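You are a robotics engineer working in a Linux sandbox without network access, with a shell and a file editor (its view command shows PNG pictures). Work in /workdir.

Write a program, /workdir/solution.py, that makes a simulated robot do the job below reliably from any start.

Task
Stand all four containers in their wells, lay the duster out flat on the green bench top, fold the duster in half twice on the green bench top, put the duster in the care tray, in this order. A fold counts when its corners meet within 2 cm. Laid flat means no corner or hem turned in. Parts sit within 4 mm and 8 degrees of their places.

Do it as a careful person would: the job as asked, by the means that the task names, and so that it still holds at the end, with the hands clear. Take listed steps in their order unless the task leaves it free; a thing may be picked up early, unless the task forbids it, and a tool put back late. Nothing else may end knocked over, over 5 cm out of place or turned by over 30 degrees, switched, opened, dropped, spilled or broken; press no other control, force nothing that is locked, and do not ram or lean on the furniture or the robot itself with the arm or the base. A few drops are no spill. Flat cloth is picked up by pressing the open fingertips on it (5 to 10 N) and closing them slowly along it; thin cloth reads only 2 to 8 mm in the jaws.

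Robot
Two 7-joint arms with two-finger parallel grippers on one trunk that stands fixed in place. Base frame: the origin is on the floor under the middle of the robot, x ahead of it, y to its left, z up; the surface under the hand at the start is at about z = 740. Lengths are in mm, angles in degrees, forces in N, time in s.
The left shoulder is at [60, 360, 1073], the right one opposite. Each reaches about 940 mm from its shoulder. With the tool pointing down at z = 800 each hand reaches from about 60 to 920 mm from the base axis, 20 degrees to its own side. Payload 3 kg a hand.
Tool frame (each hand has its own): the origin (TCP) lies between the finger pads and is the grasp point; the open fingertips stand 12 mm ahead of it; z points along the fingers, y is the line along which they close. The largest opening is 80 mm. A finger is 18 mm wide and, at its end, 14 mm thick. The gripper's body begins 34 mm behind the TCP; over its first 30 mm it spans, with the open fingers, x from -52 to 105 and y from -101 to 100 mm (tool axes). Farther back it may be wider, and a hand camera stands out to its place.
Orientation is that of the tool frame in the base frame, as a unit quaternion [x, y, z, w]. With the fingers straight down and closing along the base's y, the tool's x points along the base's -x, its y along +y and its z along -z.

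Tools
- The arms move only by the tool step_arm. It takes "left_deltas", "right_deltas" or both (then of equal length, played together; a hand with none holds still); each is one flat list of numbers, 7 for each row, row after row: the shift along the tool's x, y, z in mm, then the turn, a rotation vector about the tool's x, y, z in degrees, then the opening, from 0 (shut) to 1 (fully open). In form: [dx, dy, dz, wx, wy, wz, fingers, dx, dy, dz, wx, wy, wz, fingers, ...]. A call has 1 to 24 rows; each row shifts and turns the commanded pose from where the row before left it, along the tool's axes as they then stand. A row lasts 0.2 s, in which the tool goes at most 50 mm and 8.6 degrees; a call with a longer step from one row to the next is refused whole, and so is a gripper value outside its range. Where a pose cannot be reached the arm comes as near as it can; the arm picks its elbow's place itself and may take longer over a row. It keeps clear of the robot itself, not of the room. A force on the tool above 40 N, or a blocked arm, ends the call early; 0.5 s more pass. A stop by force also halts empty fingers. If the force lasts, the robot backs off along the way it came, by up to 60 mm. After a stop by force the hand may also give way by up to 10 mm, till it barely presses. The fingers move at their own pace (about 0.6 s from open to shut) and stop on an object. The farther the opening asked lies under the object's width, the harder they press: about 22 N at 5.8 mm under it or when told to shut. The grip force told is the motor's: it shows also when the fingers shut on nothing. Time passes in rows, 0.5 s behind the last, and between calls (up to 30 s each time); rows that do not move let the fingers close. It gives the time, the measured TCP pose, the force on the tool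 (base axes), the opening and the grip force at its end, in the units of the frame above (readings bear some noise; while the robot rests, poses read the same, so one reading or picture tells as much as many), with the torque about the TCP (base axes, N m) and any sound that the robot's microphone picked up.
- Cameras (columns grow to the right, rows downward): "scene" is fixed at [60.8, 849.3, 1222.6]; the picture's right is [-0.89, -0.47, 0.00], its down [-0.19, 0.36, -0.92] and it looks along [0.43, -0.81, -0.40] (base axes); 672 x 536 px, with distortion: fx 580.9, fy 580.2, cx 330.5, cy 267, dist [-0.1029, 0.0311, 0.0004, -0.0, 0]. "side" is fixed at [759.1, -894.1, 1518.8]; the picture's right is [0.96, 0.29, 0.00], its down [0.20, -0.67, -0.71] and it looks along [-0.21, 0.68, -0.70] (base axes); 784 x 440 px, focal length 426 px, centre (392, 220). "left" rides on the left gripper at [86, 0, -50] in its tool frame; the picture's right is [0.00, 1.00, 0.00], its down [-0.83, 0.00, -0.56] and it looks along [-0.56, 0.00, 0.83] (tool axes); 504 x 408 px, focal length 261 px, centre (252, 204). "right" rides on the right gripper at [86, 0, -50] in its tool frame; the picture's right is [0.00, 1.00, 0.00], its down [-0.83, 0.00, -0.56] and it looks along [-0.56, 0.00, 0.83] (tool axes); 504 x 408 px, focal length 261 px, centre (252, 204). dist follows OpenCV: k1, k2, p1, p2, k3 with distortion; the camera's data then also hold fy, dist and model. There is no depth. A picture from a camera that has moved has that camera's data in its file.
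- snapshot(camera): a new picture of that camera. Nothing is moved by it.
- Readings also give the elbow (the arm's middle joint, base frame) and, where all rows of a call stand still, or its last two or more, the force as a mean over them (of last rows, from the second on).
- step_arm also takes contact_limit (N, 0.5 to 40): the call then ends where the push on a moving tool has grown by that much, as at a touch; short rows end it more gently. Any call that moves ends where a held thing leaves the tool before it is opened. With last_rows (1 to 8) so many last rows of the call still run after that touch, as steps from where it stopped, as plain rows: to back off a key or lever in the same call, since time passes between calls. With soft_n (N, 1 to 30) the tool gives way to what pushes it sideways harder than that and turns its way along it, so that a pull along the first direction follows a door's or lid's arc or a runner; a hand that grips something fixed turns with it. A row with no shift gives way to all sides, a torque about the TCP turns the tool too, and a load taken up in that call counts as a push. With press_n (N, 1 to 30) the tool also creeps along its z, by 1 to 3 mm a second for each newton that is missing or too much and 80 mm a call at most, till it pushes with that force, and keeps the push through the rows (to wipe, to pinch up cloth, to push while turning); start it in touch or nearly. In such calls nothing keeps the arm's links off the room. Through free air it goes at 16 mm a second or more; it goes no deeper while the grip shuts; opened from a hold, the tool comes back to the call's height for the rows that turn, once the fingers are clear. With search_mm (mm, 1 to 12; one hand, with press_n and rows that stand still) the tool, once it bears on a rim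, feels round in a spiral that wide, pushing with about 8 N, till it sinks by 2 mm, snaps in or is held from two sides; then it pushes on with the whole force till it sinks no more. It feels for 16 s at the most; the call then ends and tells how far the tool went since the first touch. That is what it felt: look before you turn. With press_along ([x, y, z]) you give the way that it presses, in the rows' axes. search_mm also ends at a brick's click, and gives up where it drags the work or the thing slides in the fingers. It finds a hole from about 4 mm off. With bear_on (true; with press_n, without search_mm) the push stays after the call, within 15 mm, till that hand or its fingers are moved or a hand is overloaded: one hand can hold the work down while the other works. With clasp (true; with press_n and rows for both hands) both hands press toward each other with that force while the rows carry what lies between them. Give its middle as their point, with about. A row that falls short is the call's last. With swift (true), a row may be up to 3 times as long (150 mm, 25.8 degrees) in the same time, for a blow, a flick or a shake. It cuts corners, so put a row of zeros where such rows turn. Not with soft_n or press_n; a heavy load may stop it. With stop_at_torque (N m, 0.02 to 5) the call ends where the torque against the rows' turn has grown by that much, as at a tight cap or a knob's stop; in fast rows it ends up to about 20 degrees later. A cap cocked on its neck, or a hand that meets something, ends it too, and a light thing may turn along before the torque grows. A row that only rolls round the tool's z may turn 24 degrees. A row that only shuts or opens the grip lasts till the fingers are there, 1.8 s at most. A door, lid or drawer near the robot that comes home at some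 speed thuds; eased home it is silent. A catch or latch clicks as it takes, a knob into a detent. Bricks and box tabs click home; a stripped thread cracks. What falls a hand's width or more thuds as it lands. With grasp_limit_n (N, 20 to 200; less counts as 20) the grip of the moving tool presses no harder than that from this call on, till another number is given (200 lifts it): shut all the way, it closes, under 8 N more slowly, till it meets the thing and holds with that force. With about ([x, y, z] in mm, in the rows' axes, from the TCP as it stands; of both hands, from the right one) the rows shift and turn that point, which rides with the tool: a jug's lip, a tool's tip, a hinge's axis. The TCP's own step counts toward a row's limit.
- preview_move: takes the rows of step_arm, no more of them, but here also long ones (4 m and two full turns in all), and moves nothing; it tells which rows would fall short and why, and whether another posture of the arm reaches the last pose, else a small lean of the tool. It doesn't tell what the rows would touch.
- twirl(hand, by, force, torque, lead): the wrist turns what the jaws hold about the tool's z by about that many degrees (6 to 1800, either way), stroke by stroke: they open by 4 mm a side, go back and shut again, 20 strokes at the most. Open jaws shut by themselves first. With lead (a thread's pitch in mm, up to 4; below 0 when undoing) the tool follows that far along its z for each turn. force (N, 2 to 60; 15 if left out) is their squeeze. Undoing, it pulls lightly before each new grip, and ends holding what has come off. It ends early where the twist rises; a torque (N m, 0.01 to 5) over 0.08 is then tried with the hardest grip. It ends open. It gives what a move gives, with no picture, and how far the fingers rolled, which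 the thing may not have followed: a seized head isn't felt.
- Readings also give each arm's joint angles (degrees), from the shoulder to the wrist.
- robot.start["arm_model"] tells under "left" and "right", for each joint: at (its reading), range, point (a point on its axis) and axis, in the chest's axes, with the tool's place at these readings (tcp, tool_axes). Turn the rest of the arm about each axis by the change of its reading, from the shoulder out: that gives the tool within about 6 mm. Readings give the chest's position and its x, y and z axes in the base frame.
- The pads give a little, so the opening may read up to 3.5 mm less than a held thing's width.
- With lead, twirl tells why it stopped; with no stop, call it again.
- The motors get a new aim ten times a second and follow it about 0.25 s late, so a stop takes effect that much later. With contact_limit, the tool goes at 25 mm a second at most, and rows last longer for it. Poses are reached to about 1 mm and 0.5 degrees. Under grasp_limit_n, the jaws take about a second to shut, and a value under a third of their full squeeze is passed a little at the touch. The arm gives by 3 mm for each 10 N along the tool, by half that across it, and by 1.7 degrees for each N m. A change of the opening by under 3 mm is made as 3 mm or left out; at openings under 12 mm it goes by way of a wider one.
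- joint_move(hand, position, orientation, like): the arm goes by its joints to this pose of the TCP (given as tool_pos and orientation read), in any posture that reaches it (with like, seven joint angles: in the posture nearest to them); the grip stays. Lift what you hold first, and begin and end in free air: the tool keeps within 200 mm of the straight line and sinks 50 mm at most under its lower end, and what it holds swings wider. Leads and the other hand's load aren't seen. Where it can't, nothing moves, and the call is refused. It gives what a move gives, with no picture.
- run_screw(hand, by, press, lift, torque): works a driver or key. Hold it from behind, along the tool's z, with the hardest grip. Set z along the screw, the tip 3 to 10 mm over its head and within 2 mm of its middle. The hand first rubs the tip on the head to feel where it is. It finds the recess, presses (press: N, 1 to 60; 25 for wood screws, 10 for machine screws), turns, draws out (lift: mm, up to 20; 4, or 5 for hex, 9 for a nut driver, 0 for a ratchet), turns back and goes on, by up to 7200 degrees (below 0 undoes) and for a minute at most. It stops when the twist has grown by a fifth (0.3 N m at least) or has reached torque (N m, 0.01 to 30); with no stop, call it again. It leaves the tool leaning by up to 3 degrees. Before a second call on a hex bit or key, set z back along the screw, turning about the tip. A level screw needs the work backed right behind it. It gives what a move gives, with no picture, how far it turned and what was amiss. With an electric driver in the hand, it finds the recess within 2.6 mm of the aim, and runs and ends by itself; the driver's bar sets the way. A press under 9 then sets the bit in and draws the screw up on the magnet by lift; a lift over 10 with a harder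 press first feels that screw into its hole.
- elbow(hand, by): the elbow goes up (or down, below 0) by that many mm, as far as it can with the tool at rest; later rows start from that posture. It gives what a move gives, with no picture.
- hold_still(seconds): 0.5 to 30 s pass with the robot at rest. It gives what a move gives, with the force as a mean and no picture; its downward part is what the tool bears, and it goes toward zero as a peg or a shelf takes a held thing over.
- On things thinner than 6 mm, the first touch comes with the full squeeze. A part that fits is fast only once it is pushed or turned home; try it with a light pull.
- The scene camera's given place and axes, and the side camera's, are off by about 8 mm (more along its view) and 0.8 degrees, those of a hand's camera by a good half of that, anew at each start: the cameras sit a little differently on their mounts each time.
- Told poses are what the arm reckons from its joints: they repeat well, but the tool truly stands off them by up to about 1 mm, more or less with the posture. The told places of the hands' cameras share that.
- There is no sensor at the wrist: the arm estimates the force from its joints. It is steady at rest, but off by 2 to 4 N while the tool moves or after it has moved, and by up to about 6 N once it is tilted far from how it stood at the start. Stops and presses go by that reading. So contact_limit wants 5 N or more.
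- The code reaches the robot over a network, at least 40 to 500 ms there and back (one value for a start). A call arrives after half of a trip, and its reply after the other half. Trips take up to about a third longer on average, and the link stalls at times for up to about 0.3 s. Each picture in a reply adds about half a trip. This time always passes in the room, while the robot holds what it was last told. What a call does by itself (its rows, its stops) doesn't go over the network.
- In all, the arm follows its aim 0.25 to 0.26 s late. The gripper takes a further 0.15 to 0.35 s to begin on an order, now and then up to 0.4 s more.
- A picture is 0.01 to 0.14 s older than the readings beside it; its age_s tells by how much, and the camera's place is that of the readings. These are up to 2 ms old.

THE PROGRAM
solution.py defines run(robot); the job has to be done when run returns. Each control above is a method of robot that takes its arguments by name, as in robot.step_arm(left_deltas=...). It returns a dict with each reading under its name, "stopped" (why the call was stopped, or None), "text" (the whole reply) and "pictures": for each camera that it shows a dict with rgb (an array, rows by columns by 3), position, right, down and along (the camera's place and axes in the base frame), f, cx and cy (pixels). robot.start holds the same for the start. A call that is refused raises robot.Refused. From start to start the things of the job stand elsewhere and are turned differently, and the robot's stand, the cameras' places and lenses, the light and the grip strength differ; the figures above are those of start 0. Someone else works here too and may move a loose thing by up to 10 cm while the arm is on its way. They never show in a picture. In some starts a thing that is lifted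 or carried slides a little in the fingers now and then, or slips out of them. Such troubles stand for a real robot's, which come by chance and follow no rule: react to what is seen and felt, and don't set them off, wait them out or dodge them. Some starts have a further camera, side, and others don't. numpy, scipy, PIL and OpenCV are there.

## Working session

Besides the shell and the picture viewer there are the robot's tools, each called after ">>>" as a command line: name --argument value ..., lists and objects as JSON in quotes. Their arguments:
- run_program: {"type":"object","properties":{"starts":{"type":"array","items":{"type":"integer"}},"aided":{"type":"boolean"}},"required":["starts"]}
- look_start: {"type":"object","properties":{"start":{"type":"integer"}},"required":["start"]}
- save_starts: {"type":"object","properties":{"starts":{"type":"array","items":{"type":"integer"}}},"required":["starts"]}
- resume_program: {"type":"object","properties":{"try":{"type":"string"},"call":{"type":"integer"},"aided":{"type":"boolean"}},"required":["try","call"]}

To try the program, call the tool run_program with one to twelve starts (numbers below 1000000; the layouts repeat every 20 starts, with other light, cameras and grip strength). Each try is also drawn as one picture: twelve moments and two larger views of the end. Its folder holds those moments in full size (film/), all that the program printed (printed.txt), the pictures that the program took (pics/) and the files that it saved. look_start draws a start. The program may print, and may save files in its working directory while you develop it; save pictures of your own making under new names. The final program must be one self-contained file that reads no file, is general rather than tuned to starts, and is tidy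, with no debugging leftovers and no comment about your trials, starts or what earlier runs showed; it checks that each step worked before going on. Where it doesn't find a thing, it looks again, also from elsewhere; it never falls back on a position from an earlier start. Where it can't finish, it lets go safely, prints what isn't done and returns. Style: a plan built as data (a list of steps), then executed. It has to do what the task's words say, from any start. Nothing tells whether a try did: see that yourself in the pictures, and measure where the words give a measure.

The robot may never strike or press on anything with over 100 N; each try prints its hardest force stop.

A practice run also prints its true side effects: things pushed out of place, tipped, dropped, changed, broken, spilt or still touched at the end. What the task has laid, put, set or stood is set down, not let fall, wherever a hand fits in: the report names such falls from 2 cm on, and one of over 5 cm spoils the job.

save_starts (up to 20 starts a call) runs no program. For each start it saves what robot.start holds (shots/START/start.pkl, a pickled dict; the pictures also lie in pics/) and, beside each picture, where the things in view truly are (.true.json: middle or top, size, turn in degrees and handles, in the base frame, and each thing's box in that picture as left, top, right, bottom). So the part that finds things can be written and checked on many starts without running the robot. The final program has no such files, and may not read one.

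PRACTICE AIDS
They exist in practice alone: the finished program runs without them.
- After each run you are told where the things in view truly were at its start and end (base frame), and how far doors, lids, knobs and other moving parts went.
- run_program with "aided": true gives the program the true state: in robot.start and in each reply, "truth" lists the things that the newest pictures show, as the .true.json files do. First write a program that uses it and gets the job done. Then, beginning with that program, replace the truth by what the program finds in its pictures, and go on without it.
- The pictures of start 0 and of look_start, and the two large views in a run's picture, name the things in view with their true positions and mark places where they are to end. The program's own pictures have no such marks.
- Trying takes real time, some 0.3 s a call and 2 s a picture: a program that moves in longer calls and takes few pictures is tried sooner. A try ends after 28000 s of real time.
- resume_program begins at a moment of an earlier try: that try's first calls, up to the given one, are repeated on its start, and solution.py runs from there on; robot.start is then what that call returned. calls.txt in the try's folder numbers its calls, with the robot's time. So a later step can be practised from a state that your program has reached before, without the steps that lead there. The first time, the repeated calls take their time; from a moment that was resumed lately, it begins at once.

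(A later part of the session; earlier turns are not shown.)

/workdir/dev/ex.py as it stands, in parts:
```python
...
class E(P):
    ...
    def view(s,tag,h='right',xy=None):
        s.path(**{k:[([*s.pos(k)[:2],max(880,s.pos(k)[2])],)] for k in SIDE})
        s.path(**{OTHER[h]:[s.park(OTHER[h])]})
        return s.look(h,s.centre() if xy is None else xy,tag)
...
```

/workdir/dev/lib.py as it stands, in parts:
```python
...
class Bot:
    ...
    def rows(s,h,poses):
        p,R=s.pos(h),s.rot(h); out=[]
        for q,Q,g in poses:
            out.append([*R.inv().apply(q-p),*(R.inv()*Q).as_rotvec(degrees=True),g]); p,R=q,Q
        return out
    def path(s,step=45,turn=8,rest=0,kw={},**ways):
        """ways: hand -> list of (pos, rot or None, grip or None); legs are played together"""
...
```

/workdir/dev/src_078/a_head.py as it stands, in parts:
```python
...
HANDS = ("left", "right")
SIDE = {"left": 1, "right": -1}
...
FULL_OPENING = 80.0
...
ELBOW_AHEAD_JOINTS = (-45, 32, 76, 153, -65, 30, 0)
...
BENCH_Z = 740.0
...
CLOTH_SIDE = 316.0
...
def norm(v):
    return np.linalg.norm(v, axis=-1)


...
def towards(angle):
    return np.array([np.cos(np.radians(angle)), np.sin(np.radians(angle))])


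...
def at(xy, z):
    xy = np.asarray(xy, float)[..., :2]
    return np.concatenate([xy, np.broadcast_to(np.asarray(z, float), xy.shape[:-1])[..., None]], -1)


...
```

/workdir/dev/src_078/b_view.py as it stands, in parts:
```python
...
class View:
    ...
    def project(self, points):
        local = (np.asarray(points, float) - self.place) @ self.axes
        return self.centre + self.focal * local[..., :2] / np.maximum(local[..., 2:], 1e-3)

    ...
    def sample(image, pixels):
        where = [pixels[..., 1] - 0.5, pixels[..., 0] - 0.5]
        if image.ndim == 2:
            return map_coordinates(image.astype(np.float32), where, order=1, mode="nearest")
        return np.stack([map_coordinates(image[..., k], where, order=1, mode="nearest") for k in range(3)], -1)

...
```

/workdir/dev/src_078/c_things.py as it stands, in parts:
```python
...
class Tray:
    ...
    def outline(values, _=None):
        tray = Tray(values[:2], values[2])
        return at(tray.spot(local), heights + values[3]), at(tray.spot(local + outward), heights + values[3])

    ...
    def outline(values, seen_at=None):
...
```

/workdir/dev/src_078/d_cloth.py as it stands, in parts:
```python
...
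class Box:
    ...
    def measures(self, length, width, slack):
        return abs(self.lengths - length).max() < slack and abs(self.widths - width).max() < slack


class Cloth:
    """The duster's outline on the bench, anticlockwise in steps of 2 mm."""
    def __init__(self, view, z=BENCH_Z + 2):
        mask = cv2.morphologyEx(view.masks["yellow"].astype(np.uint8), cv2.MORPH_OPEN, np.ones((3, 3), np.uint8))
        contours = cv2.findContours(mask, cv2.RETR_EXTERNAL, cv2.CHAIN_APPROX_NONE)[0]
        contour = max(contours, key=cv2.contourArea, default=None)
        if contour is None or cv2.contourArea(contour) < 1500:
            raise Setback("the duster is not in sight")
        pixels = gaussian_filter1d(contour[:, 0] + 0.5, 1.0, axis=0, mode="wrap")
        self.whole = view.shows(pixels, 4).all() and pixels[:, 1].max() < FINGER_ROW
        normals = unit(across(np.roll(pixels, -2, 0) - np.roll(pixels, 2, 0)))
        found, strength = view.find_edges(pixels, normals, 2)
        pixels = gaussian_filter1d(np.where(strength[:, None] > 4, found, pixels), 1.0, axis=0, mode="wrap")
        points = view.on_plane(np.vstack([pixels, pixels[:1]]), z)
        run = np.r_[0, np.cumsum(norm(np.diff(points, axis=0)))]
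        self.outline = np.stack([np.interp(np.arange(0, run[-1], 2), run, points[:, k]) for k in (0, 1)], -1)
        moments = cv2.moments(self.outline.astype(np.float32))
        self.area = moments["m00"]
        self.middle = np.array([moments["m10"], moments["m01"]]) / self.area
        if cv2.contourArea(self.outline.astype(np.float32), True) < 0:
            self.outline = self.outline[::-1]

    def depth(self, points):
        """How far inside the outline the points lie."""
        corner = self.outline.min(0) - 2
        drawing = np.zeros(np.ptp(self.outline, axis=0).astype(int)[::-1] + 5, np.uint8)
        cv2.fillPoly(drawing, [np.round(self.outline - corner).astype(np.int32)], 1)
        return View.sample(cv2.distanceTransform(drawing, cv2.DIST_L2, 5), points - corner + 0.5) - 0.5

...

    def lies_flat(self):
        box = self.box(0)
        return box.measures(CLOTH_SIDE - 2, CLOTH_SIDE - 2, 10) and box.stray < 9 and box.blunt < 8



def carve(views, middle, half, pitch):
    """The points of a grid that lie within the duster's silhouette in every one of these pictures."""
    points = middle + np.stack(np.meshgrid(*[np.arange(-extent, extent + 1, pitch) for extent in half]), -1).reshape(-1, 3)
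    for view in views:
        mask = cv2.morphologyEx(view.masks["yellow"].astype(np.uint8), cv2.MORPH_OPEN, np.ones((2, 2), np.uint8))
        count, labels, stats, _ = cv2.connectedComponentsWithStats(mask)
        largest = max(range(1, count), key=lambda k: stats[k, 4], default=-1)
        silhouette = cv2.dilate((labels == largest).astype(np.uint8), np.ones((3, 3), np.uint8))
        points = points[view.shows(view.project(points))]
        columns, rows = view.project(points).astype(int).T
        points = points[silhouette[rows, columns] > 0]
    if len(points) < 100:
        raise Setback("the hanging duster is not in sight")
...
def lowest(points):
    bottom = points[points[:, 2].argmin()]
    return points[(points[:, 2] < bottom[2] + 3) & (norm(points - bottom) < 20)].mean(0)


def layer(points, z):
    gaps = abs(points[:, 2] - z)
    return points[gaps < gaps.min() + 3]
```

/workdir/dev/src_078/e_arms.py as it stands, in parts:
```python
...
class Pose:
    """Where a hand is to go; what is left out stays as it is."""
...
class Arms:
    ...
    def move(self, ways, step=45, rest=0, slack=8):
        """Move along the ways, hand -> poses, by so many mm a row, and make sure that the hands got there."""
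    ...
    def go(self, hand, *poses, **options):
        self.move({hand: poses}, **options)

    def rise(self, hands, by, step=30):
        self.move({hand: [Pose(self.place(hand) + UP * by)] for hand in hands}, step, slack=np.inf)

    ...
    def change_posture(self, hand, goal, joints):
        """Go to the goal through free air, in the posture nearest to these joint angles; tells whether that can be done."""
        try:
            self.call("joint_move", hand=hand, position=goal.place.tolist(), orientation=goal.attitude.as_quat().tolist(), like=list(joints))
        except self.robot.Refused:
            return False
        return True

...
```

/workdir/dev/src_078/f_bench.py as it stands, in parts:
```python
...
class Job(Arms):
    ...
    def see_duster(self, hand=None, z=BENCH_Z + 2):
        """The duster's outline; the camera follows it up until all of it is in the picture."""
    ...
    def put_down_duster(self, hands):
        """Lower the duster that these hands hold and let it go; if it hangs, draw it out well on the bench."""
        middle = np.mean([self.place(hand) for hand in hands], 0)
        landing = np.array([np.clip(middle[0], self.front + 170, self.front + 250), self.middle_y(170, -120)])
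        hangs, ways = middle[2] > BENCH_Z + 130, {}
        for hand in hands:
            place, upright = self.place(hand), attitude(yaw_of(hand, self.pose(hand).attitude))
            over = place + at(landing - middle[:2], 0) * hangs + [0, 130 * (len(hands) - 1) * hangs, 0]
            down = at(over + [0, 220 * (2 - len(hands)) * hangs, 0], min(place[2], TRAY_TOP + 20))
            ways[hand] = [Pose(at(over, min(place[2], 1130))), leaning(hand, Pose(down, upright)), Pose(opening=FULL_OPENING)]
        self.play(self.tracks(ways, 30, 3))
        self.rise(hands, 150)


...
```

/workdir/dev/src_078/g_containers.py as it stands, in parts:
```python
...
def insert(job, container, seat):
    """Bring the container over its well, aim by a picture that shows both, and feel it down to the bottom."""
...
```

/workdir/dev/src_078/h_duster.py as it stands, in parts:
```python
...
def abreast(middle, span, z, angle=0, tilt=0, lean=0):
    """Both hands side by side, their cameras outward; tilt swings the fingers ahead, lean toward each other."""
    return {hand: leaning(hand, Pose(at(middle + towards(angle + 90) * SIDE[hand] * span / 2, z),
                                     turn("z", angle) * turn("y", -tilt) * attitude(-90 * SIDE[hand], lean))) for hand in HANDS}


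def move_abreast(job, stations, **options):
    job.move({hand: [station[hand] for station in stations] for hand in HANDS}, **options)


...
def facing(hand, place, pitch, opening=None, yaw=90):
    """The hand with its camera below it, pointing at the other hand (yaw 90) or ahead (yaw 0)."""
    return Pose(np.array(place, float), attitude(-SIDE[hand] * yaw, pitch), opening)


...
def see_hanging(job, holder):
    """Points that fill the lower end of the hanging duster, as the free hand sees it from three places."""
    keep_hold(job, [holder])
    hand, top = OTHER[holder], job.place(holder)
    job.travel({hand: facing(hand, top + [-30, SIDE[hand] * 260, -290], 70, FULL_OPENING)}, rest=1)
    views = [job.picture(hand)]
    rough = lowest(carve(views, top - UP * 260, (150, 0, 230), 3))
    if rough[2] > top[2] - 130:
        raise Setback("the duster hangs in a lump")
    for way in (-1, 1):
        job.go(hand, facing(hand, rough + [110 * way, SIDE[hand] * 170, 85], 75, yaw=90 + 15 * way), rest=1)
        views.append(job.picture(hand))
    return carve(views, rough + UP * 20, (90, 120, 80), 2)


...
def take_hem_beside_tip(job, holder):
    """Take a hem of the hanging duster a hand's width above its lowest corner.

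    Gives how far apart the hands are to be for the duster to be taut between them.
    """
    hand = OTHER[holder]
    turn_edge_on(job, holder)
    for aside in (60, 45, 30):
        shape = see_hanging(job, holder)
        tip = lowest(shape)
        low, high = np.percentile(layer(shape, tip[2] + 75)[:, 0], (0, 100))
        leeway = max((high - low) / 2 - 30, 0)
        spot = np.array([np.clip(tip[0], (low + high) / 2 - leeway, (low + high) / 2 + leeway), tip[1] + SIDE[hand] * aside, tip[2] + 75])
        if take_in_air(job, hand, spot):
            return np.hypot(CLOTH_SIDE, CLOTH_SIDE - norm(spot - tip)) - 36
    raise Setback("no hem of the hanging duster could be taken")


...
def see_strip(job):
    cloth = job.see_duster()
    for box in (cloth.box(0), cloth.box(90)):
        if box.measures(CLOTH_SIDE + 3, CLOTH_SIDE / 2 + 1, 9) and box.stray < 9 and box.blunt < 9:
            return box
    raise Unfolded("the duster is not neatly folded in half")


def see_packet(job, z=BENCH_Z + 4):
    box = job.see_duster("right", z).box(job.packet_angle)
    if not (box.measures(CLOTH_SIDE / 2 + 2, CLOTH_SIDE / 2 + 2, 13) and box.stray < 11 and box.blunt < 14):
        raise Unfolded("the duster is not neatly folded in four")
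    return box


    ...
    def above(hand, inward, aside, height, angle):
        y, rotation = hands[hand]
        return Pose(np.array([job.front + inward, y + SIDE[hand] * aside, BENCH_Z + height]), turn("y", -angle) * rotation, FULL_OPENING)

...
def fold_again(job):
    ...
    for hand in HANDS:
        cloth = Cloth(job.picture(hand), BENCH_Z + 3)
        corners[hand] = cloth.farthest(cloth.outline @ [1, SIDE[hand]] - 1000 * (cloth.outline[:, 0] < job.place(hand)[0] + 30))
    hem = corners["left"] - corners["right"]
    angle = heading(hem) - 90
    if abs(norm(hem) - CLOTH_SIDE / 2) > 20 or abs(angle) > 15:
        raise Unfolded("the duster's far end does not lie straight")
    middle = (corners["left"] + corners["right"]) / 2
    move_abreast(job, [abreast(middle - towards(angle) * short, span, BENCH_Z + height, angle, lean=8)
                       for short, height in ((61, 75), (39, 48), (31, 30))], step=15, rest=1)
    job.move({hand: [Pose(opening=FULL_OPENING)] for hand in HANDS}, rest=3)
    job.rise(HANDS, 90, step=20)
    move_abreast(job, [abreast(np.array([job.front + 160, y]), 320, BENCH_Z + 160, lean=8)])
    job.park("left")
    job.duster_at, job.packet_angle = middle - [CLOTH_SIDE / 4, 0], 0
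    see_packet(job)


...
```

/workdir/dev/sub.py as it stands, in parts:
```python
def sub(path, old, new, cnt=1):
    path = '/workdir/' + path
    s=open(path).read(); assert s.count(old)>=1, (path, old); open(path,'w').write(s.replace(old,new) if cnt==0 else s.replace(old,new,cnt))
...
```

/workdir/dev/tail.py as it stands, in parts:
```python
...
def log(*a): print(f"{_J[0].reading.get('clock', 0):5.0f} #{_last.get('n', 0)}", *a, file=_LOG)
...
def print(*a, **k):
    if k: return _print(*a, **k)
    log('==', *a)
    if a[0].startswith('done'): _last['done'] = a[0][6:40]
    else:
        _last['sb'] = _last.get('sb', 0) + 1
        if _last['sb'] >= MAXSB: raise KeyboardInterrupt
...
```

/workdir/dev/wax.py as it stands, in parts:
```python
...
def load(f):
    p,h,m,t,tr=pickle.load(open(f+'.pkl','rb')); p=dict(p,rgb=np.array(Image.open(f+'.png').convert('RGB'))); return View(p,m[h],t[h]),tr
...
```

```bash
cd /workdir; cat src/i_plan.py dev/tail.py dev/smooth.py dev/x_dry.py dev/sub.py
```

```text
# ---------------------------------------------------------------- the plan

@dataclass(frozen=True)
class Step:
    what: str
    do: Callable            # does the step and checks it; raises Setback if it did not work
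    tries: int = 4


FLATTEN = Step("lay the duster flat", flatten, 30)
PLAN = [
    Step("survey the bench", survey, 2),
    *(Step(f"stand the {container.name} in its well", partial(stow, container=container), 12) for container in CONTAINERS),
    FLATTEN,
    Step("fold the duster in half", fold_in_half, 6),
    Step("fold the duster in half again", fold_again, 6),
    Step("put the duster in the tray", lay_in_tray, 5),
    Step("check the wells and take the hands away", withdraw, 1),
]


def run(robot):
    job, setbacks, index = Job(robot), Counter(), 0
    while index < len(PLAN):
        step = PLAN[index]
        try:
            step.do(job)
            print(f"done: {step.what}")
            index += 1
        except (Setback, robot.Refused) as trouble:
            print(f"setback in '{step.what}': {trouble}")
            with suppress(Setback, robot.Refused):
                job.let_go()
            setbacks[step] += 1
            if setbacks[step] >= step.tries:
                print("not done: " + "; ".join(step.what for step in PLAN[index:]))
                return
            if isinstance(trouble, Unfolded):
                index = PLAN.index(FLATTEN)


# ================================================================ DEV TAIL
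import os, json, time, traceback, pickle, sys
from PIL import Image
np.set_printoptions(precision=1, suppress=True, linewidth=220)
_LOG = open("log.txt", "a", buffering=1); _J = [None]; _T = {}; _T0 = time.time(); _last = {}
FULL = {'wax stick': 'wax stick', 'grease tub': 'grease tub', 'polish pot': 'metal polish pot', 'oil bottle': 'light oil bottle'}
def log(*a): print(f"{_J[0].reading.get('clock', 0):5.0f} #{_last.get('n', 0)}", *a, file=_LOG)
def _wrap(owner, name, after=None, before=None):
    f = owner[name] if isinstance(owner, dict) else getattr(owner, name)
    def g(*a, **k):
        if before: before(*a, **k)
        r = f(*a, **k)
        if after:
            try: after(r, *a, **k)
            except Exception as e: log("logerr", name, repr(e))
        return r
    owner.__setitem__(name, g) if isinstance(owner, dict) else setattr(owner, name, g)
G = globals()
def _call(r, job, tool, **k):
    _last['n'] = _last.get('n', 0) + 1
    for t in r.get('truth') or []: _T[t['name'] + ('_top' if 'top' in t else '')] = t
    if r.get('stopped') and 'as much as was asked' not in r['stopped']: log('  STOP', r['stopped'][:110], job.place('left'), job.place('right'))
    if tool == 'snapshot':
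        p = dict(r['pictures'][k['camera']]); Image.fromarray(p.pop('rgb')).save(f"s{_last['n']:03d}.png")
        pickle.dump((p, k['camera'], job.mounts, job.tints, r.get('truth')), open(f"s{_last['n']:03d}.pkl", 'wb'))
    if tool in ('joint_move', 'elbow'): log('  ', tool, k['hand'], r[k['hand'] + '_joint angles'], job.place(k['hand']))
    if 'out of reach' in r.get('text', ''): log('  REACH', [l[:170] for l in r['text'].split('\n') if 'out of reach' in l], *[f"{job.place(h).round()} q {np.round(job.reading[h + '_joint angles']).astype(int)}" for h in HANDS])
    if r.get('sound'): log('  sound', r['sound'])
    if time.time() - _T0 > LIMIT: raise KeyboardInterrupt
_wrap(Arms, 'call', _call)
_wrap(Job, '__init__', lambda r, job, robot: _J.__setitem__(0, job))
def dtruth():
    d = _T.get('duster')
    if not d: return ''
    C = np.array(d['own_corners']); s = norm(C - np.roll(C, -1, 0))
    return f"T {' '.join('(%d,%d,%d)' % tuple(c) for c in C - [0, 0, 740])} sides {s.round()} max {norm(C[:, None] - C).max():.0f} open {d['lies_open']} top {d['top_z'] - 740:.0f}"
_n = [0]
def plan_picture(view, cloth, tag):
    c = (cloth.outline.min(0) + cloth.outline.max(0)) / 2
    X, Y = np.meshgrid(c[0] + np.arange(220, -220, -1.), c[1] + np.arange(220, -220, -1.), indexing='ij')
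    uv = view.project(at(np.stack([X, Y], -1), 742)).astype(np.float32)
    im = cv2.remap(view.rgb, uv[..., 0] - .5, uv[..., 1] - .5, cv2.INTER_LINEAR).clip(0, 255).astype(np.uint8)
    px = lambda q: (int(round(c[1] + 220 - q[1])), int(round(c[0] + 220 - q[0])))
    for k in cloth.corners(): cv2.circle(im, px(cloth.outline[k]), 6, (0, 0, 255), 1)
    if 'duster' in _T:
        for i, q in enumerate(_T['duster']['own_corners']): cv2.circle(im, px(q), 2, (255, 0, 0), -1)
    _n[0] += 1; cv2.putText(im, f"{_n[0]} {tag} t{_J[0].reading['clock']:.0f}", (4, 434), 0, .6, (255, 255, 255), 1)
    Image.fromarray(im).save(f"d{_n[0]:02d}.png")
def _cloth(r, cloth, view, z=742):
    tag = [f.name for f in traceback.extract_stack() if f.name not in ('g', '_cloth', '__init__', 'see_duster')][-1]
    plan_picture(view, cloth, tag); b = cloth.box(0)
    pickle.dump(cloth.outline, open(f"o{_n[0]:02d}.pkl", "wb"))
    log(f"cloth {_n[0]} {tag} whole {int(cloth.whole)} area {cloth.area / 316 ** 2:.2f} L {b.lengths} W {b.widths} ang {b.angle:.1f} stray {b.stray:.1f} blunt {b.blunt:.1f} hems {len(cloth.hems())} near {b.corners[[0, 3], 0] - _J[0].front}", dtruth())
_wrap(Cloth, '__init__', _cloth)
def _survey(job):
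    log('survey front %.1f end %.1f wall %.1f' % (job.front, job.end, job.wall), 'tray', job.tray.middle, round(job.tray.angle, 2), 'T', _T.get('care tray', {}).get('centre'), 'mounts', *[m.round(2).tolist() for m in job.mounts.values()])
def _sight(r, job, view, c):
    t = _T.get(FULL[c.name], {})
    if r: log(f"  sight {c.name} {r.foot} {'' if r.stands else 'LYING %.0f' % heading(r.axis)} {r.match:.2f} T {t.get('centre')} {t.get('tilt') or ''}")
    else: log('  sight', c.name, 'none', t.get('centre'))
_wrap(G, 'sight', _sight)
_wrap(G, 'pick_up', lambda r, job, g, c, s: log('  picked w', job.width(g.hand)), lambda job, g, c, s: log('pick', c.name, g.hand, g.pose.place, 'yaw %.0f' % yaw_of(g.hand, g.pose.attitude), 'lean %.0f' % np.degrees(np.arccos(min(1,-g.pose.attitude.apply(UP)[2]))), g.stands, 'merit %.0f' % g.merit))
_wrap(G, 'set_down', lambda r, job, h, c, p: log('  set down', p.place, 'yaw %.0f' % yaw_of(h, p.attitude)))
def _held(r, job, view, c, seat):
    t = _T.get(FULL[c.name], {})
    log('  held seat', seat, 'foot-tcp', r - job.place('right'), 'mid', r + UP * c.height / 2, 'T', t.get('centre'), t.get('tilt'), 'well', job.well(c), 'lift %.1f' % job.tray.lift, 'share %.2f' % _last['share'])
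_wrap(G, 'held_foot', _held)
_wrap(G, 'fit_tray', lambda r, *a: _last.__setitem__('share', r[1]))
_wrap(Arms, 'touch', lambda r, job, h, s, f=6: log('  touch', r, job.place(h), job.reading[h + '_contact_force']))
_wrap(G, 'stands_in_well', lambda r, job, v, c: log('  in well', c.name, r, _T.get(FULL[c.name], {}).get('centre'), _T.get(FULL[c.name], {}).get('tilt'), 'tray', _T.get('care tray', {}).get('centre')))
_wrap(G, 'pinch', lambda r, job, s: log('  pinched', [job.width(h) for h in s]), lambda job, s: log('pinch', {h: (q.round().tolist(), round(heading(r))) for h, (q, r) in s.items()}))
_wrap(G, 'lay', None, lambda job, way, span, *a: log('lay', way, 'span %.0f' % span, rel((job.place('left') + job.place('right')) / 2)))
def rel(p):
    d = _T.get('duster'); return str((np.array(d['own_corners']) - p).round().astype(int).tolist()).replace(' ', '') if d else None
_wrap(G, 'see_hanging', lambda r, job, h: log('hang', h, 'L %.0f' % (job.place(h) - lowest(r))[2], 'tip', lowest(r) - job.place(h), 'wid', [np.ptp(layer(r, lowest(r)[2] + k), axis=0)[:2].astype(int).tolist() for k in (60, 70, 80)], rel(job.place(h))))
_wrap(G, 'take_in_air', lambda r, job, h, spot: log('  air', h, r, job.width(h), rel(spot), 'q', np.round(job.reading[h + '_joint angles']).astype(int)))
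_wrap(G, 'scoop', lambda r, job, hs, t: log('  scooped', [job.width(h) for h in hs]))
_wrap(G, 'slide', None, lambda job, c, *r: log('slide', c[0], '->', c[-1]))
_wrap(G, 'silhouette', lambda r, job, h: log('  sil yaw %.0f' % yaw_of(h, job.pose(h).attitude), [int(np.ptp(layer(r, lowest(r)[2] + k)[:, 0])) for k in (30, 50, 75)], rel(job.place(h))))
_print = print
def print(*a, **k):
    if k: return _print(*a, **k)
    log('==', *a)
    if a[0].startswith('done'): _last['done'] = a[0][6:40]
    else:
        _last['sb'] = _last.get('sb', 0) + 1
        if _last['sb'] >= MAXSB: raise KeyboardInterrupt
def _state(job):
    with open('state.pkl', 'ab') as f: pickle.dump((_last['n'], {k: getattr(job, k) for k in ('mounts', 'tints', 'front', 'end', 'wall', 'duster_at', 'packet_angle')}, (job.tray.middle, job.tray.angle), len(job.stowed)), f)
for _i, _s in enumerate(PLAN):
    def _do(job, f=_s.do, i=_i):
        f(job)
        if i == 0: _survey(job)
        _state(job)
    object.__setattr__(_s, 'do', _do)
def resume(folder, done):
    """begin after so many finished steps of that try"""
    with open(f'/workdir/runs/{folder}/state.pkl', 'rb') as f: st = [pickle.load(f) for _ in range(done)][-1]
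    def setup(r, job, robot):
        vars(job).update(st[1]); job.tray = Tray(*st[2]); job.stowed = list(CONTAINERS[:st[3]]); _last['n'] = st[0]
    _wrap(Job, '__init__', setup)
    done_first = [True]
    for s in PLAN[:done]:
        def skip(job, f=s.do, k=[0]):
            k[0] += 1
            if k[0] > 1: f(job)
        object.__setattr__(s, 'do', skip)
_run = run
def run(robot):
    try: _run(robot)
    except KeyboardInterrupt: _print('TIME')
    except Exception: log(traceback.format_exc()); _print(traceback.format_exc()[-100:])
    _print(f"last done: {_last.get('done')}; setbacks {_last.get('sb', 0)}; end {_J[0].reading['clock']:.0f}s real {time.time() - _T0:.0f}s cpu {time.process_time():.0f}")
LIMIT = 3000; MAXSB = 8
import sys; sys.path.insert(0,'/workdir/dev')
from wax import *
def rough(view,cloth,z):
    low=cloth.outline.min(0); grid=low+np.stack(np.meshgrid(*[np.arange(e) for e in np.ptp(cloth.outline,axis=0)]),-1)
    shade=np.log(view.sample(view.rgb,view.project(at(grid,z))).sum(-1)).astype(np.float32)
    inside=cloth.depth(grid)
    d=cv2.GaussianBlur(shade,(0,0),1.5)-cv2.GaussianBlur(shade,(0,0),3.5)
    best=0
    for a in range(0,180,15):
        k=np.zeros((21,21),np.float32); u=towards(a)*10; cv2.line(k,tuple(np.round(10+u).astype(int)),tuple(np.round(10-u).astype(int)),1)
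        best=np.maximum(best,abs(cv2.filter2D(d*(inside>11),-1,k/k.sum())))
    return best*1000,inside
ims=[];rows=[]
for f in sorted(glob.glob('/workdir/runs/07[1-9]_start*/log.txt')+glob.glob('/workdir/runs/08*_start*/log.txt')):
    last=None
    for m in re.finditer(r'#(\d+) cloth (\d+) see_packet whole 1.* max (\d+)',open(f).read()):
        v,tr=load(f[:-7]+f's{int(m[1]):03d}'); c=Cloth(v,744)
        if last is not None and norm(c.middle-last)<5: continue
        last=c.middle; r,ins=rough(v,c,744); tag=f[14:-8].replace('_start',':')+':'+m[2]
        rows.append((np.percentile(r[ins>11],99.5),r.max(),int(m[3]),tag))
        im=cv2.resize((r*12).clip(0,255).astype(np.uint8),(170,170)); cv2.putText(im,f'{tag} {m[3]}',(2,12),0,.42,255); ims.append(im)
for r in sorted(rows)[-24:]: print('%.1f %.1f'%r[:2],*r[2:])
print(len(rows),np.percentile([r[0] for r in rows],[10,50]))
ims=[im for r,im in sorted(zip(rows,ims),key=lambda t:-t[0][0])][:40]
Image.fromarray(np.vstack([np.hstack(ims[i:i+10]) for i in range(0,40,10)])).save('/workdir/dev/v.png')
LIMIT=600; MAXSB=2
def _dry(job):
    def st(tag):
        log(tag, *[f"{h[0]} {job.place(h).round()} q {np.round(job.reading[h + '_joint angles']).astype(int)} el {np.round(job.reading[h + '_elbow'])}" for h in HANDS])
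    def tr(tag, f):
        try: f(); st('OK ' + tag)
        except (Setback, job.robot.Refused) as e: st('FAIL ' + tag + ' ' + str(e)[:100])
    def home():
        job.rise(HANDS, 60)
        for h in HANDS: job.park(h)
    G['keep_hold'] = lambda *a: None
    home()
    for y in (90, 150):
        upright, offset = attitude(90), 30
        tr('scoop', lambda: scoop(job, {"right": (y, upright)}, 10))
        def pose(xy, height, angle, tilt=SCOOP_TILT): return Pose(at(xy, BENCH_Z + height), turn("z", angle) * turn("y", -tilt) * upright)
        def over_tray(sideways, height, tilt=SCOOP_TILT): return pose(job.tray.spot(TRAY_BED + [-offset, sideways]), height, job.tray.angle + 90, tilt)
        for k, p in enumerate([pose([job.front, y], 60, 0), pose([job.front + 25, y - 40], 115, 25), pose([job.front + 85, y - 115], 125, 60), pose([job.front + 130, y - 190], 125, 85), over_tray(160, 125), over_tray(0, 85), over_tray(-55, 48, 15)]):
            tr(f'c{k}', lambda: job.go('right', p, step=20, rest=1))
        job.go('right', Pose(opening=80)); job.rise(['right'], 100)
        home()
    tr('lay0', lambda: job.travel(abreast(np.array([job.front + 200, 30]), 285, BENCH_Z + 200)))
    tr('lay1', lambda: draw(job, 285, [(-35, 295)], step=30, rest=1))
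    tr('lay2', lambda: draw(job, 285, [(-35, 225), (200, 130)], step=30, rest=1))
    tr('lay3', lambda: draw(job, 350, [(-35, 295)], step=30, rest=1))
    tr('lay4', lambda: draw(job, 350, [(-35, 225), (200, 130)], step=30, rest=1))
    home()
PLAN[1:] = [Step('dry', _dry, 1)]
def sub(path, old, new, cnt=1):
    path = '/workdir/' + path
    s=open(path).read(); assert s.count(old)>=1, (path, old); open(path,'w').write(s.replace(old,new) if cnt==0 else s.replace(old,new,cnt))
def cut(path, a, b, new):
    path = '/workdir/' + path
    s=open(path).read(); i=s.index(a); j=s.index(b, i+1) if b else len(s); open(path,'w').write(s[:i]+new+s[j:])
A,B,C,D,E,F,G,H,I=['src/'+n+'.py' for n in 'a_head b_view c_things d_cloth e_arms f_bench g_containers h_duster i_plan'.split()]
T='dev/tail.py'
```

```bash
cd /workdir; sed -e 's/inside>11/inside>MARG/g' -e 's/^ims=\[\];rows=\[\]/MARG=int(sys.argv[1]);ims=[];rows=[]/' dev/smooth.py > dev/smooth2.py; for m in 15 19; do echo M $m; python3 dev/smooth2.py $m | tail -19; done; cat dev/kin.py | head -60
```

```text
M 15
9.9 17.0 16 078:10:27
10.1 12.7 9 078:0:14
10.3 18.6 12 078:6:13
10.5 13.9 10 071:2:16
10.5 14.6 14 078:6:14
10.6 14.0 13 078:11:30
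10.6 16.4 20 071:4:29
11.2 14.0 7 078:7:11
12.5 23.4 15 078:10:29
14.1 27.0 15 071:4:25
15.7 25.5 20 071:4:27
18.8 29.2 23 071:5:27
19.2 36.3 19 071:4:28
49.5 66.7 82 078:18:12
50.2 55.1 65 078:4:18
55.6 90.6 47 078:5:15
91.6 137.4 82 078:18:10
92.0 123.9 81 078:18:13
53 [7.28007431 8.99848461]
M 19
9.0 11.0 13 078:11:29
9.2 11.3 12 078:11:27
9.3 12.4 10 078:1:13
9.4 11.6 15 071:4:25
9.7 11.5 6 078:7:14
9.8 12.0 12 078:6:13
10.1 12.7 9 078:0:14
10.1 14.6 14 078:6:14
10.2 13.9 10 071:2:16
10.5 18.4 23 071:5:27
10.7 21.2 20 071:4:27
11.1 14.0 7 078:7:11
11.6 25.1 19 071:4:28
40.7 66.8 47 078:5:15
47.0 65.2 82 078:18:12
49.3 55.1 65 078:4:18
84.9 118.6 81 078:18:13
88.8 137.4 82 078:18:10
53 [6.62449455 8.50513268]
import pickle,sys,numpy as np
sys.path.insert(0,'/workdir')
exec(open('/workdir/src/a_head.py').read()); exec(open('/workdir/src/e_arms.py').read())
np.set_printoptions(precision=0,suppress=True,linewidth=200)
M=pickle.load(open('/workdir/shots/0/start.pkl','rb'))['arm_model']
def fk(hand,q):
    m=M[hand]; R=np.eye(3); t=np.array([0,0,1073.]); P=[]
    for k in range(7):
        a=unit(np.array(m['axis'][k])); p=np.array(m['point'][k]); P.append(R@p+t)
        r=Rotation.from_rotvec(a*(q[k]-m['at'][k]),degrees=True).as_matrix(); t=t+R@(p-r@p); R=R@r
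    return R@np.array(m['tcp'])+t, R@np.array(m['tool_axes']).T, np.array(P)
RG=np.array(M['left']['range'])
def ik(hand,pose,q0,w=1e-3):
    G=pose.attitude.as_matrix()
    def f(q):
        p,R,_=fk(hand,q); return np.r_[p-pose.place,Rotation.from_matrix(G.T@R).as_rotvec(degrees=True)*3,(q-q0)*w]
    r=least_squares(f,np.clip(q0,RG[:,0]+.1,RG[:,1]-.1),bounds=RG.T,max_nfev=60); return r.x,norm(r.fun[:6])
def scoop_pose(front,y,rot,inward,height,tilt=20):
    t=turn('y',-tilt); return Pose(np.array([front+inward,y,740+height])+t.apply([40,0,12]),t*rot)
if __name__=='__main__':
    print(M['right']['range'])
    rng=np.random.default_rng(0)
    for front in (240,290,340):
        pose=scoop_pose(front,67,attitude(-90,8),-35,-19); S=[]
        for _ in range(70):
            q,e=ik('left',pose,rng.uniform(*RG.T))
            if e<.5:
                if q[1]>0: q=q.copy(); q[:3]=wrap(q[0]+180),-q[1],wrap(q[2]+180)
                S.append((fk('left',q)[2][3],q))
        print(front); last=None
        for e,q in sorted(S,key=lambda s:np.arctan2(s[0][0]-60,s[0][2]-1073)):
            if last is None or norm(e-last)>45: print('  el',e,'q',q); last=e
```

```bash
cd /workdir; cat > dev/smooth3.py <<'E'
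import sys; sys.path.insert(0,'/workdir/dev')
from wax import *
def rough(view,cloth,z):
    low=cloth.outline.min(0); grid=low+np.stack(np.meshgrid(*[np.arange(e) for e in np.ptp(cloth.outline,axis=0)]),-1)
    shade=np.log(view.sample(view.rgb,view.project(at(grid,z))).sum(-1)).astype(np.float32)
    inside=cloth.depth(grid)
    d=cv2.GaussianBlur(shade,(0,0),1.5)-cv2.GaussianBlur(shade,(0,0),3.5)
    best=0
    for a in range(0,180,15):
        k=np.zeros((21,21),np.float32); u=towards(a)*10; cv2.line(k,tuple(np.round(10+u).astype(int)),tuple(np.round(10-u).astype(int)),1)
        best=np.maximum(best,abs(cv2.filter2D(d*(inside>19),-1,k/k.sum())))
    return best*1000,inside
ims=[];rows=[]
for f in sorted(glob.glob('/workdir/runs/07[1-9]_start*/log.txt')):
    for m in re.finditer(r'#(\d+) cloth (\d+) '+sys.argv[1]+r' whole 1.* T (.*) sides',open(f).read()):
        v,tr=load(f[:-7]+f's{int(m[1]):03d}'); c=Cloth(v,744)
        r,ins=rough(v,c,744); tag=f[14:-8].replace('_start',':')+':'+m[2]
        C=np.array(eval('['+m[3].replace(') (','),(')+']')); D=np.sort(norm(C[:,None]-C),1)[:,1].max()
        rows.append((np.percentile(r[ins>19],99.5),r.max(),int(D),tag))
        im=cv2.resize((r*12).clip(0,255).astype(np.uint8),(170,170)); cv2.putText(im,f'{tag} {D:.0f}',(2,12),0,.42,255); ims.append(im)
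for r in sorted(rows)[-12:]: print('%.1f %.1f'%r[:2],*r[2:])
print(len(rows),np.percentile([r[0] for r in rows],[10,50]), 'worst', sorted(rows,key=lambda r:-r[2])[:4])
E
python3 dev/smooth3.py see_strip;  python3 dev/smooth3.py fold_in_half
```

```text
8.9 12.2 4 078:0:10
9.0 11.2 8 071:1:41
9.2 12.0 4 078:18:6
9.2 12.8 5 078:0:11
9.3 11.5 9 071:7:20
9.4 12.1 8 071:7:19
9.4 11.9 5 078:6:8
9.8 11.9 3 078:7:6
9.9 12.9 4 078:7:8
10.0 13.7 3 078:7:7
10.4 16.4 8 071:7:18
49.0 60.3 35 078:10:11
63 [6.45914202 8.05490303] worst [(np.float32(48.961334), np.float32(60.278793), 35, '078:10:11'), (np.float32(8.283043), np.float32(11.343289), 15, '071:4:22'), (np.float32(8.199948), np.float32(10.722065), 15, '074:3:9'), (np.float32(6.834077), np.float32(8.573723), 15, '078:9:9')]
8.6 12.5 313 078:1:5
8.6 11.9 313 074:3:6
8.7 11.7 311 078:4:12
9.0 11.5 314 071:1:45
9.0 12.4 312 071:4:19
9.0 12.1 313 071:1:40
9.3 13.0 310 078:0:8
9.5 12.2 312 071:2:10
9.5 12.3 306 071:7:17
9.6 13.1 315 078:10:21
10.1 15.0 315 078:7:5
10.7 14.6 316 078:6:5
25 [6.77754507 8.36887836] worst [(np.float32(10.698492), np.float32(14.638774), 316, '078:6:5'), (np.float32(9.643938), np.float32(13.1125145), 315, '078:10:21'), (np.float32(5.88245), np.float32(7.617383), 315, '078:18:4'), (np.float32(6.693957), np.float32(8.753745), 315, '078:5:9')]
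```

```bash
cd /workdir; cat > /tmp/e1.py <<'E'
import sys; sys.path.insert(0,'/workdir/dev')
from sub import *
# surface check
sub(D,'''        self.whole = view.shows''','''        self.view, self.z = view, z
        self.whole = view.shows''')
sub(D,'''    def lies_flat(self):
        box = self.box(0)
        return box.measures(CLOTH_SIDE - 2, CLOTH_SIDE - 2, 10) and box.stray < 9 and box.blunt < 8


''','''    def lies_flat(self):
        box = self.box(0)
        return box.measures(CLOTH_SIDE - 2, CLOTH_SIDE - 2, 10) and box.stray < 9 and box.blunt < 8

    def is_smooth(self):
        """Whether no line shows well within the outline, as the hem of a flap that is turned back would."""
        grid = self.outline.min(0) + np.stack(np.meshgrid(*map(np.arange, np.ptp(self.outline, axis=0))), -1)
        shade = np.log(self.view.sample(self.view.rgb, self.view.project(at(grid, self.z))).sum(-1) + 1)
        inner = self.depth(grid) > 19
        detail = (cv2.GaussianBlur(shade, (0, 0), 1.5) - cv2.GaussianBlur(shade, (0, 0), 3.5)) * inner
        lines = np.zeros_like(detail)
        for angle in range(0, 180, 15):
            ends = [np.round(10 + way * towards(angle)).astype(int).tolist() for way in (-10, 10)]
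            stroke = cv2.line(np.zeros((21, 21), np.float32), *ends, 1)
            lines = np.maximum(lines, abs(cv2.filter2D(detail, -1, stroke / stroke.sum())))
        return np.percentile(lines[inner], 99.5) < 0.026

''')
sub(H,'''box.stray < 9 and box.blunt < 9:
            return box''','''box.stray < 9 and box.blunt < 9 and cloth.is_smooth():
            return box''')
sub(H,'''    box = job.see_duster("right", z).box(job.packet_angle)
    if not (box.measures(CLOTH_SIDE / 2 + 2, CLOTH_SIDE / 2 + 2, 13) and box.stray < 11 and box.blunt < 14):''',
'''    cloth = job.see_duster("right", z)
    box = cloth.box(job.packet_angle)
    if not (box.measures(CLOTH_SIDE / 2 + 2, CLOTH_SIDE / 2 + 2, 13) and box.stray < 11 and box.blunt < 14 and cloth.is_smooth()):''')
# fold 2 release
sub(H,'''    move_abreast(job, [abreast(middle - towards(angle) * short, span, BENCH_Z + height, angle, lean=8)
                       for short, height in ((61, 75), (39, 48), (31, 30))], step=15, rest=1)
    job.move({hand: [Pose(opening=FULL_OPENING)] for hand in HANDS}, rest=3)
    job.rise(HANDS, 90, step=20)
''','''
    def before_hem(short, height, opening=0):
        poses = abreast(middle - towards(angle) * short, span, BENCH_Z + height, angle, lean=8)
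        return {hand: replace(pose, opening=opening) for hand, pose in poses.items()}

    move_abreast(job, [before_hem(61, 75), before_hem(39, 48), before_hem(31, 30)], step=15, rest=1)
    move_abreast(job, [before_hem(31, 30, 16)], rest=2)
    move_abreast(job, [before_hem(11, 30, 44), before_hem(-14, 32, 44), before_hem(-18, 60, 44)], step=9)      # strokes the hem over
    job.rise(HANDS, 60, step=20)
''')
sub(H,'''    for hand in hands:
        job.change_posture(hand, above(hand, 120, 33, 150, 10), ELBOW_AHEAD_JOINTS)''','''    for hand in hands if job.front < 365 else ():
        job.change_posture(hand, above(hand, 120, 33, 150, 10), ELBOW_AHEAD_JOINTS)''')
sub(H,'''        job.go(hand, facing(hand, rough + [110 * way, SIDE[hand] * 170, 85], 75, yaw=90 + 15 * way), rest=1)''',
'''        job.go(hand, facing(hand, rough + [110 * way, SIDE[hand] * 170, 85], 75, yaw=90 + 15 * way), rest=1, slack=np.inf)''')
sub(H,'''    for aside in (60, 45, 30):
        shape = see_hanging(job, holder)
        tip = lowest(shape)
        low, high = np.percentile(layer(shape, tip[2] + 75)[:, 0], (0, 100))''','''    for aside in (60, 30, 0):
        shape = see_hanging(job, holder)
        tip = lowest(shape)
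        low, high = np.percentile(layer(shape, tip[2] + 90)[:, 0], (0, 100))''')
sub(H,"tip[1] + SIDE[hand] * aside, tip[2] + 75])","tip[1] + SIDE[hand] * aside, tip[2] + 90])")
E
python3 /tmp/e1.py; grep -n "FAIL\|REACH\|STOP\|setback" runs/078_start11/log.txt | cut -c1-260 | head -30; sed -n '/see_packet/,$p' runs/078_start11/log.txt | cut -c1-220 | tail -50 | head -30
```

```text
34:  124 #75 == setback in 'stand the grease tub in its well': the fingers missed the grease tub
155:  888 #423   REACH ["right hand out of reach, approached as far as the arm can: row 24 (row 24: the arm would meet the robot's body; short by 10.0 mm and 0.0 degrees)"] [ 400.  520. 1060.] q [ -4 -32 -20 150 -12  61 -75] [ 372. -210.  834.] q [ -85   56   
156:  888 #424   REACH ["right hand out of reach, approached as far as the arm can: row 1 (row 1: the arm would meet the robot's body; short by 20.0 mm and 0.0 degrees)"] [ 400.  520. 1060.] q [ -4 -32 -20 150 -12  61 -75] [ 372. -210.  834.] q [ -85   56   75
157:  888 #424 == setback in 'put the duster in the tray': the right hand fell short of [ 373. -455.  778.]
160:  910 #433 == setback in 'put the duster in the tray': the duster is not neatly folded in four
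208: 1269 #576   REACH ["right hand out of reach, approached as far as the arm can: row 2 (row 2: the arm would meet the robot's body; short by 16.0 mm and 0.0 degrees)"] [ 400.  519. 1060.] q [ -4 -32 -20 150 -12  61 -76] [ 374. -224.  832.] q [ -90   66   75
209: 1269 #576 == setback in 'put the duster in the tray': the right hand fell short of [ 373. -454.  778.]
216: 1335 #601   REACH ['right hand out of reach, approached as far as the arm can: row 4 (row 4: joint 5, 6 at its end (1 is at the shoulder); short by 7.0 mm and 0.0 degrees)'] [ 400.  520. 1060.] q [ -4 -32 -20 150 -12  61 -76] [ 374. -454.  851.] q [ -44  
217: 1336 #602   REACH ['right hand out of reach, approached as far as the arm can: row 1 (row 1: joint 5, 6 at its end (1 is at the shoulder); short by 36.0 mm and 0.0 degrees)'] [ 400.  520. 1060.] q [ -4 -32 -20 150 -12  61 -76] [ 374. -454.  854.] q [ -43 
218: 1338 #604   REACH ['right hand out of reach, approached as far as the arm can: row 1 (row 1: joint 5, 6 at its end (1 is at the shoulder); short by 32.0 mm and 0.0 degrees)'] [ 400.  520. 1060.] q [ -4 -32 -20 150 -12  61 -76] [ 373. -452.  857.] q [ -44 
219: 1340 #606   REACH ['right hand out of reach, approached as far as the arm can: row 1 (row 1: joint 5, 6 at its end (1 is at the shoulder); short by 30.0 mm and 0.0 degrees)'] [ 400.  520. 1060.] q [ -4 -32 -20 150 -12  61 -76] [ 372. -452.  860.] q [ -44 
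220: 1341 #607 == setback in 'put the duster in the tray': the right hand fell short of [ 496. -519. 1021.]
221: 1344 #609   REACH ['right hand out of reach, approached as far as the arm can: row 1 (row 1: joint 5, 6 at its end (1 is at the shoulder); short by 27.0 mm and 0.0 degrees)'] [ 400.  520. 1060.] q [ -4 -32 -20 150 -12  61 -76] [ 372. -451.  863.] q [ -44 
226: 1370 #621 == setback in 'put the duster in the tray': row 1 steps farther than a row can; nothing moved
 1049 #498 cloth 19 flatten whole 1 area 0.69 L [210.7 309.4] W [356.8 285.7] ang 14.6 stray 30.2 blunt 47.5 hems 1 near [130.4  38.8] T (280,91,1) (360,-204,1) (382,-33,2) (557,177,30) sides [306. 172. 275. 291.] max 43
 1049 #498 pinch {'left': ([322.0, 88.0], -75), 'right': ([395.0, -179.0], -75)}
 1066 #502   pinched [2.6, 2.8]
 1068 #503 lay -1.0 span 274 [[-48,145,-30],[38,-149,-33],[8,-1,-39],[149,182,-125]]
 1094 #513 cloth 20 flatten whole 1 area 0.99 L [314.9 317.6] W [308.4 315. ] ang 2.5 stray 2.0 blunt 4.2 hems 4 near [38.4 25.7] T (265,152,1) (282,-156,1) (590,-144,3) (580,169,4) sides [308. 308. 313. 315.] max 441 op
 1094 #513 == done: lay the duster flat
 1096 #515 cloth 21 fold_in_half whole 1 area 0.99 L [315.2 317.3] W [308.5 314.7] ang 2.5 stray 2.1 blunt 4.2 hems 3 near [38.5 25.9] T (265,152,1) (282,-156,1) (590,-144,3) (580,169,4) sides [308. 308. 313. 315.] max 4
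 1096 #515 pinch {'left': ([424.0, 149.0], 92), 'right': ([435.0, -137.0], 92)}
 1115 #519   pinched [2.8, 2.5]
 1133 #527 cloth 22 see_strip whole 1 area 0.50 L [158.4 157.8] W [317.2 317.5] ang -0.3 stray 2.1 blunt 4.1 hems 2 near [75.7 76.9] T (318,156,2) (322,-159,3) (319,-157,1) (320,159,1) sides [315.   4. 316.   4.] max 318
 1133 #527 == done: fold the duster in half
 1139 #529    joint_move right [-4.0, -31.8, -19.9, 149.7, -12.0, 60.8, -75.4] [ 400.5 -520.2 1060.2]
 1143 #531 cloth 23 see_strip whole 1 area 0.50 L [158.4 158. ] W [317.2 317.6] ang -0.3 stray 2.2 blunt 3.8 hems 2 near [75.7 76.8] T (318,156,2) (322,-159,3) (319,-157,1) (320,159,1) sides [315.   4. 316.   4.] max 318
 1143 #531 slide [394.4   0.3  89.7] -> [380.7   0.    0. ]
 1162 #537    joint_move left [-4.1, -31.7, -19.9, 149.7, -11.7, 61.1, -75.3] [ 400.2  519.5 1060.3]
 1164 #539 cloth 24 see_strip whole 1 area 0.50 L [319.5 317.5] W [156.6 157.8] ang 0.8 stray 2.5 blunt 3.5 hems 2 near [-17.8 -18.6] T (536,79,2) (221,70,1) (223,72,-1) (538,77,1) sides [315.   3. 315.   3.] max 317 ope
 1174 #541    joint_move left [-64.6, 39.7, 93.5, 157.1, -76.3, 37.7, 2.5] [358.6  96.3 889.8]
 1179 #542    joint_move right [-66.9, 39.0, 94.3, 158.0, -76.4, 36.7, 1.9] [ 359.7 -103.7  890.4]
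 1188 #545   scooped [2.8, 2.8]
 1192 #547 cloth 25 fold_again whole 0 area 0.30 L [ 46.  229.3] W [296.2 367.1] ang -4.5 stray 56.0 blunt 72.3 hems 0 near [189.9  91.9] T (523,92,2) (436,67,96) (435,71,93) (525,90,1) sides [130.   5. 130.   3.] max 13
 1192 #548 cloth 26 fold_again whole 0 area 0.26 L [204.9 137.7] W [185.3 120.1] ang -3.7 stray 57.6 blunt 21.4 hems 0 near [107.8 143.8] T (523,92,2) (436,67,96) (435,70,93) (525,90,1) sides [130.   4. 130.   3.] max 13
 1210 #554    joint_move left [-4.0, -31.8, -19.8, 149.8, -11.9, 60.8, -75.5] [ 399.9  519.7 1060.2]
 1218 #556    joint_move right [-3.9, -31.8, -19.9, 149.8, -11.9, 60.8, -75.3] [ 400.3 -519.4 1059.7]
 1222 #558 cloth 27 see_packet whole 1 area 0.25 L [154.5 163.4] W [160.  157.4] ang -1.1 stray 1.2 blunt 5.0 hems 0 near [130.5 129.4] T (526,88,2) (532,83,3) (521,86,7) (527,87,1) sides [ 8. 12.  9.  2.] max 12 open 0.
 1222 #558 == done: fold the duster in half again
 1229 #562 cloth 28 see_packet whole 1 area 0.25 L [154.6 163.2] W [160.  157.3] ang -1.0 stray 1.2 blunt 5.0 hems 0 near [130.6 129.3] T (526,88,2) (532,83,3) (521,86,7) (527,87,1) sides [ 8. 12.  9.  2.] max 12 open 0.
 1229 #562 slide [448.4  10.8  -1. ] -> [298.4 104.9  90. ]
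 1246 #569 cloth 29 see_packet whole 1 area 0.25 L [161.5 155. ] W [163.6 156. ] ang -0.4 stray 2.6 blunt 3.9 hems 0 near [-21.9 -16.8] T (221,181,-2) (226,188,1) (223,176,3) (224,182,-9) sides [ 9. 13. 13.  8.] max 13 o
 1252 #571    joint_move right [-4.9, 34.2, 64.8, 126.2, -57.6, 47.7, 8.0] [359.5 104.2 890.3]
 1261 #574   scooped [5.3]
```

```bash
cd /workdir; sed -n '209,226p' runs/078_start11/log.txt | cut -c1-420; grep -n "joint angles\|Range\|range" -m3 runs/078_start11/printed.txt | cut -c1-200; python3 - <<'E'
import pickle
M=pickle.load(open('/workdir/shots/0/start.pkl','rb'))['arm_model']; print(M['right']['range'])
E
```

```text
 1269 #576 == setback in 'put the duster in the tray': the right hand fell short of [ 373. -454.  778.]
 1284 #581    joint_move right [-4.1, -31.7, -19.8, 149.7, -12.1, 61.0, -75.1] [ 400.  -520.2 1059.9]
 1291 #585 cloth 30 see_packet whole 1 area 0.27 L [165.2 156.5] W [162.5 172.7] ang -8.0 stray 4.8 blunt 2.9 hems 0 near [67.6 88.2] T (314,-275,3) (308,-270,4) (320,-271,8) (315,-274,1) sides [ 8. 13.  9.  2.] max 13 open 0.26 top 42
 1291 #585 slide [ 396.  -208.3   82. ] -> [299.5  70.   90. ]
 1306 #592 cloth 31 see_packet whole 1 area 0.25 L [162.5 155.5] W [155.6 157.8] ang -1.5 stray 3.7 blunt 3.5 hems 0 near [-25.  -17.6] T (223,-3,-4) (217,1,0) (229,0,8) (225,-1,-8) sides [ 8. 14. 17.  5.] max 17 open 0.27 top 20
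 1313 #594    joint_move right [-12.5, 33.1, 69.3, 131.2, -59.1, 46.4, 7.9] [359.3  74.2 889.8]
 1321 #597   scooped [4.5]
 1335 #601   REACH ['right hand out of reach, approached as far as the arm can: row 4 (row 4: joint 5, 6 at its end (1 is at the shoulder); short by 7.0 mm and 0.0 degrees)'] [ 400.  520. 1060.] q [ -4 -32 -20 150 -12  61 -76] [ 374. -454.  851.] q [ -44   20   15  135 -163  -33  -37]
 1336 #602   REACH ['right hand out of reach, approached as far as the arm can: row 1 (row 1: joint 5, 6 at its end (1 is at the shoulder); short by 36.0 mm and 0.0 degrees)'] [ 400.  520. 1060.] q [ -4 -32 -20 150 -12  61 -76] [ 374. -454.  854.] q [ -43   19   15  135 -164  -33  -36]
 1338 #604   REACH ['right hand out of reach, approached as far as the arm can: row 1 (row 1: joint 5, 6 at its end (1 is at the shoulder); short by 32.0 mm and 0.0 degrees)'] [ 400.  520. 1060.] q [ -4 -32 -20 150 -12  61 -76] [ 373. -452.  857.] q [ -44   18   15  136 -163  -33  -37]
 1340 #606   REACH ['right hand out of reach, approached as far as the arm can: row 1 (row 1: joint 5, 6 at its end (1 is at the shoulder); short by 30.0 mm and 0.0 degrees)'] [ 400.  520. 1060.] q [ -4 -32 -20 150 -12  61 -76] [ 372. -452.  860.] q [ -44   17   15  136 -162  -33  -37]
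 1341 #607 == setback in 'put the duster in the tray': the right hand fell short of [ 496. -519. 1021.]
 1344 #609   REACH ['right hand out of reach, approached as far as the arm can: row 1 (row 1: joint 5, 6 at its end (1 is at the shoulder); short by 27.0 mm and 0.0 degrees)'] [ 400.  520. 1060.] q [ -4 -32 -20 150 -12  61 -76] [ 372. -451.  863.] q [ -44   16   15  136 -162  -33  -37]
 1348 #610    joint_move right [-4.1, -31.6, -19.8, 149.6, -11.7, 60.9, -75.4] [ 401.  -519.4 1059.7]
 1357 #616 cloth 32 see_packet whole 0 area 0.13 L [151.5 172.8] W [ 61.3 106.3] ang 3.5 stray 11.7 blunt 12.5 hems 0 near [93.  62.9] T (482,-471,11) (479,-474,12) (479,-465,15) (479,-464,9) sides [4. 9. 6. 8.] max 10 open 0.26 top 23
 1360 #618 cloth 33 see_packet whole 1 area 0.26 L [156.  160.5] W [158.7 172. ] ang 2.9 stray 1.3 blunt 4.0 hems 0 near [87.3 79.1] T (482,-471,11) (479,-474,12) (479,-465,15) (479,-464,9) sides [4. 9. 6. 8.] max 10 open 0.26 top 23
 1360 #618 slide [ 401.2 -395.6   92.9] -> [298.2  70.   90. ]
 1370 #621 == setback in 'put the duster in the tray': row 1 steps farther than a row can; nothing moved
[[-164.0, 164.0], [-99.0, 99.0], [-164.0, 164.0], [6.0, 174.0], [-164.0, 164.0], [-33.0, 179.0], [-209.0, 119.0]]
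```

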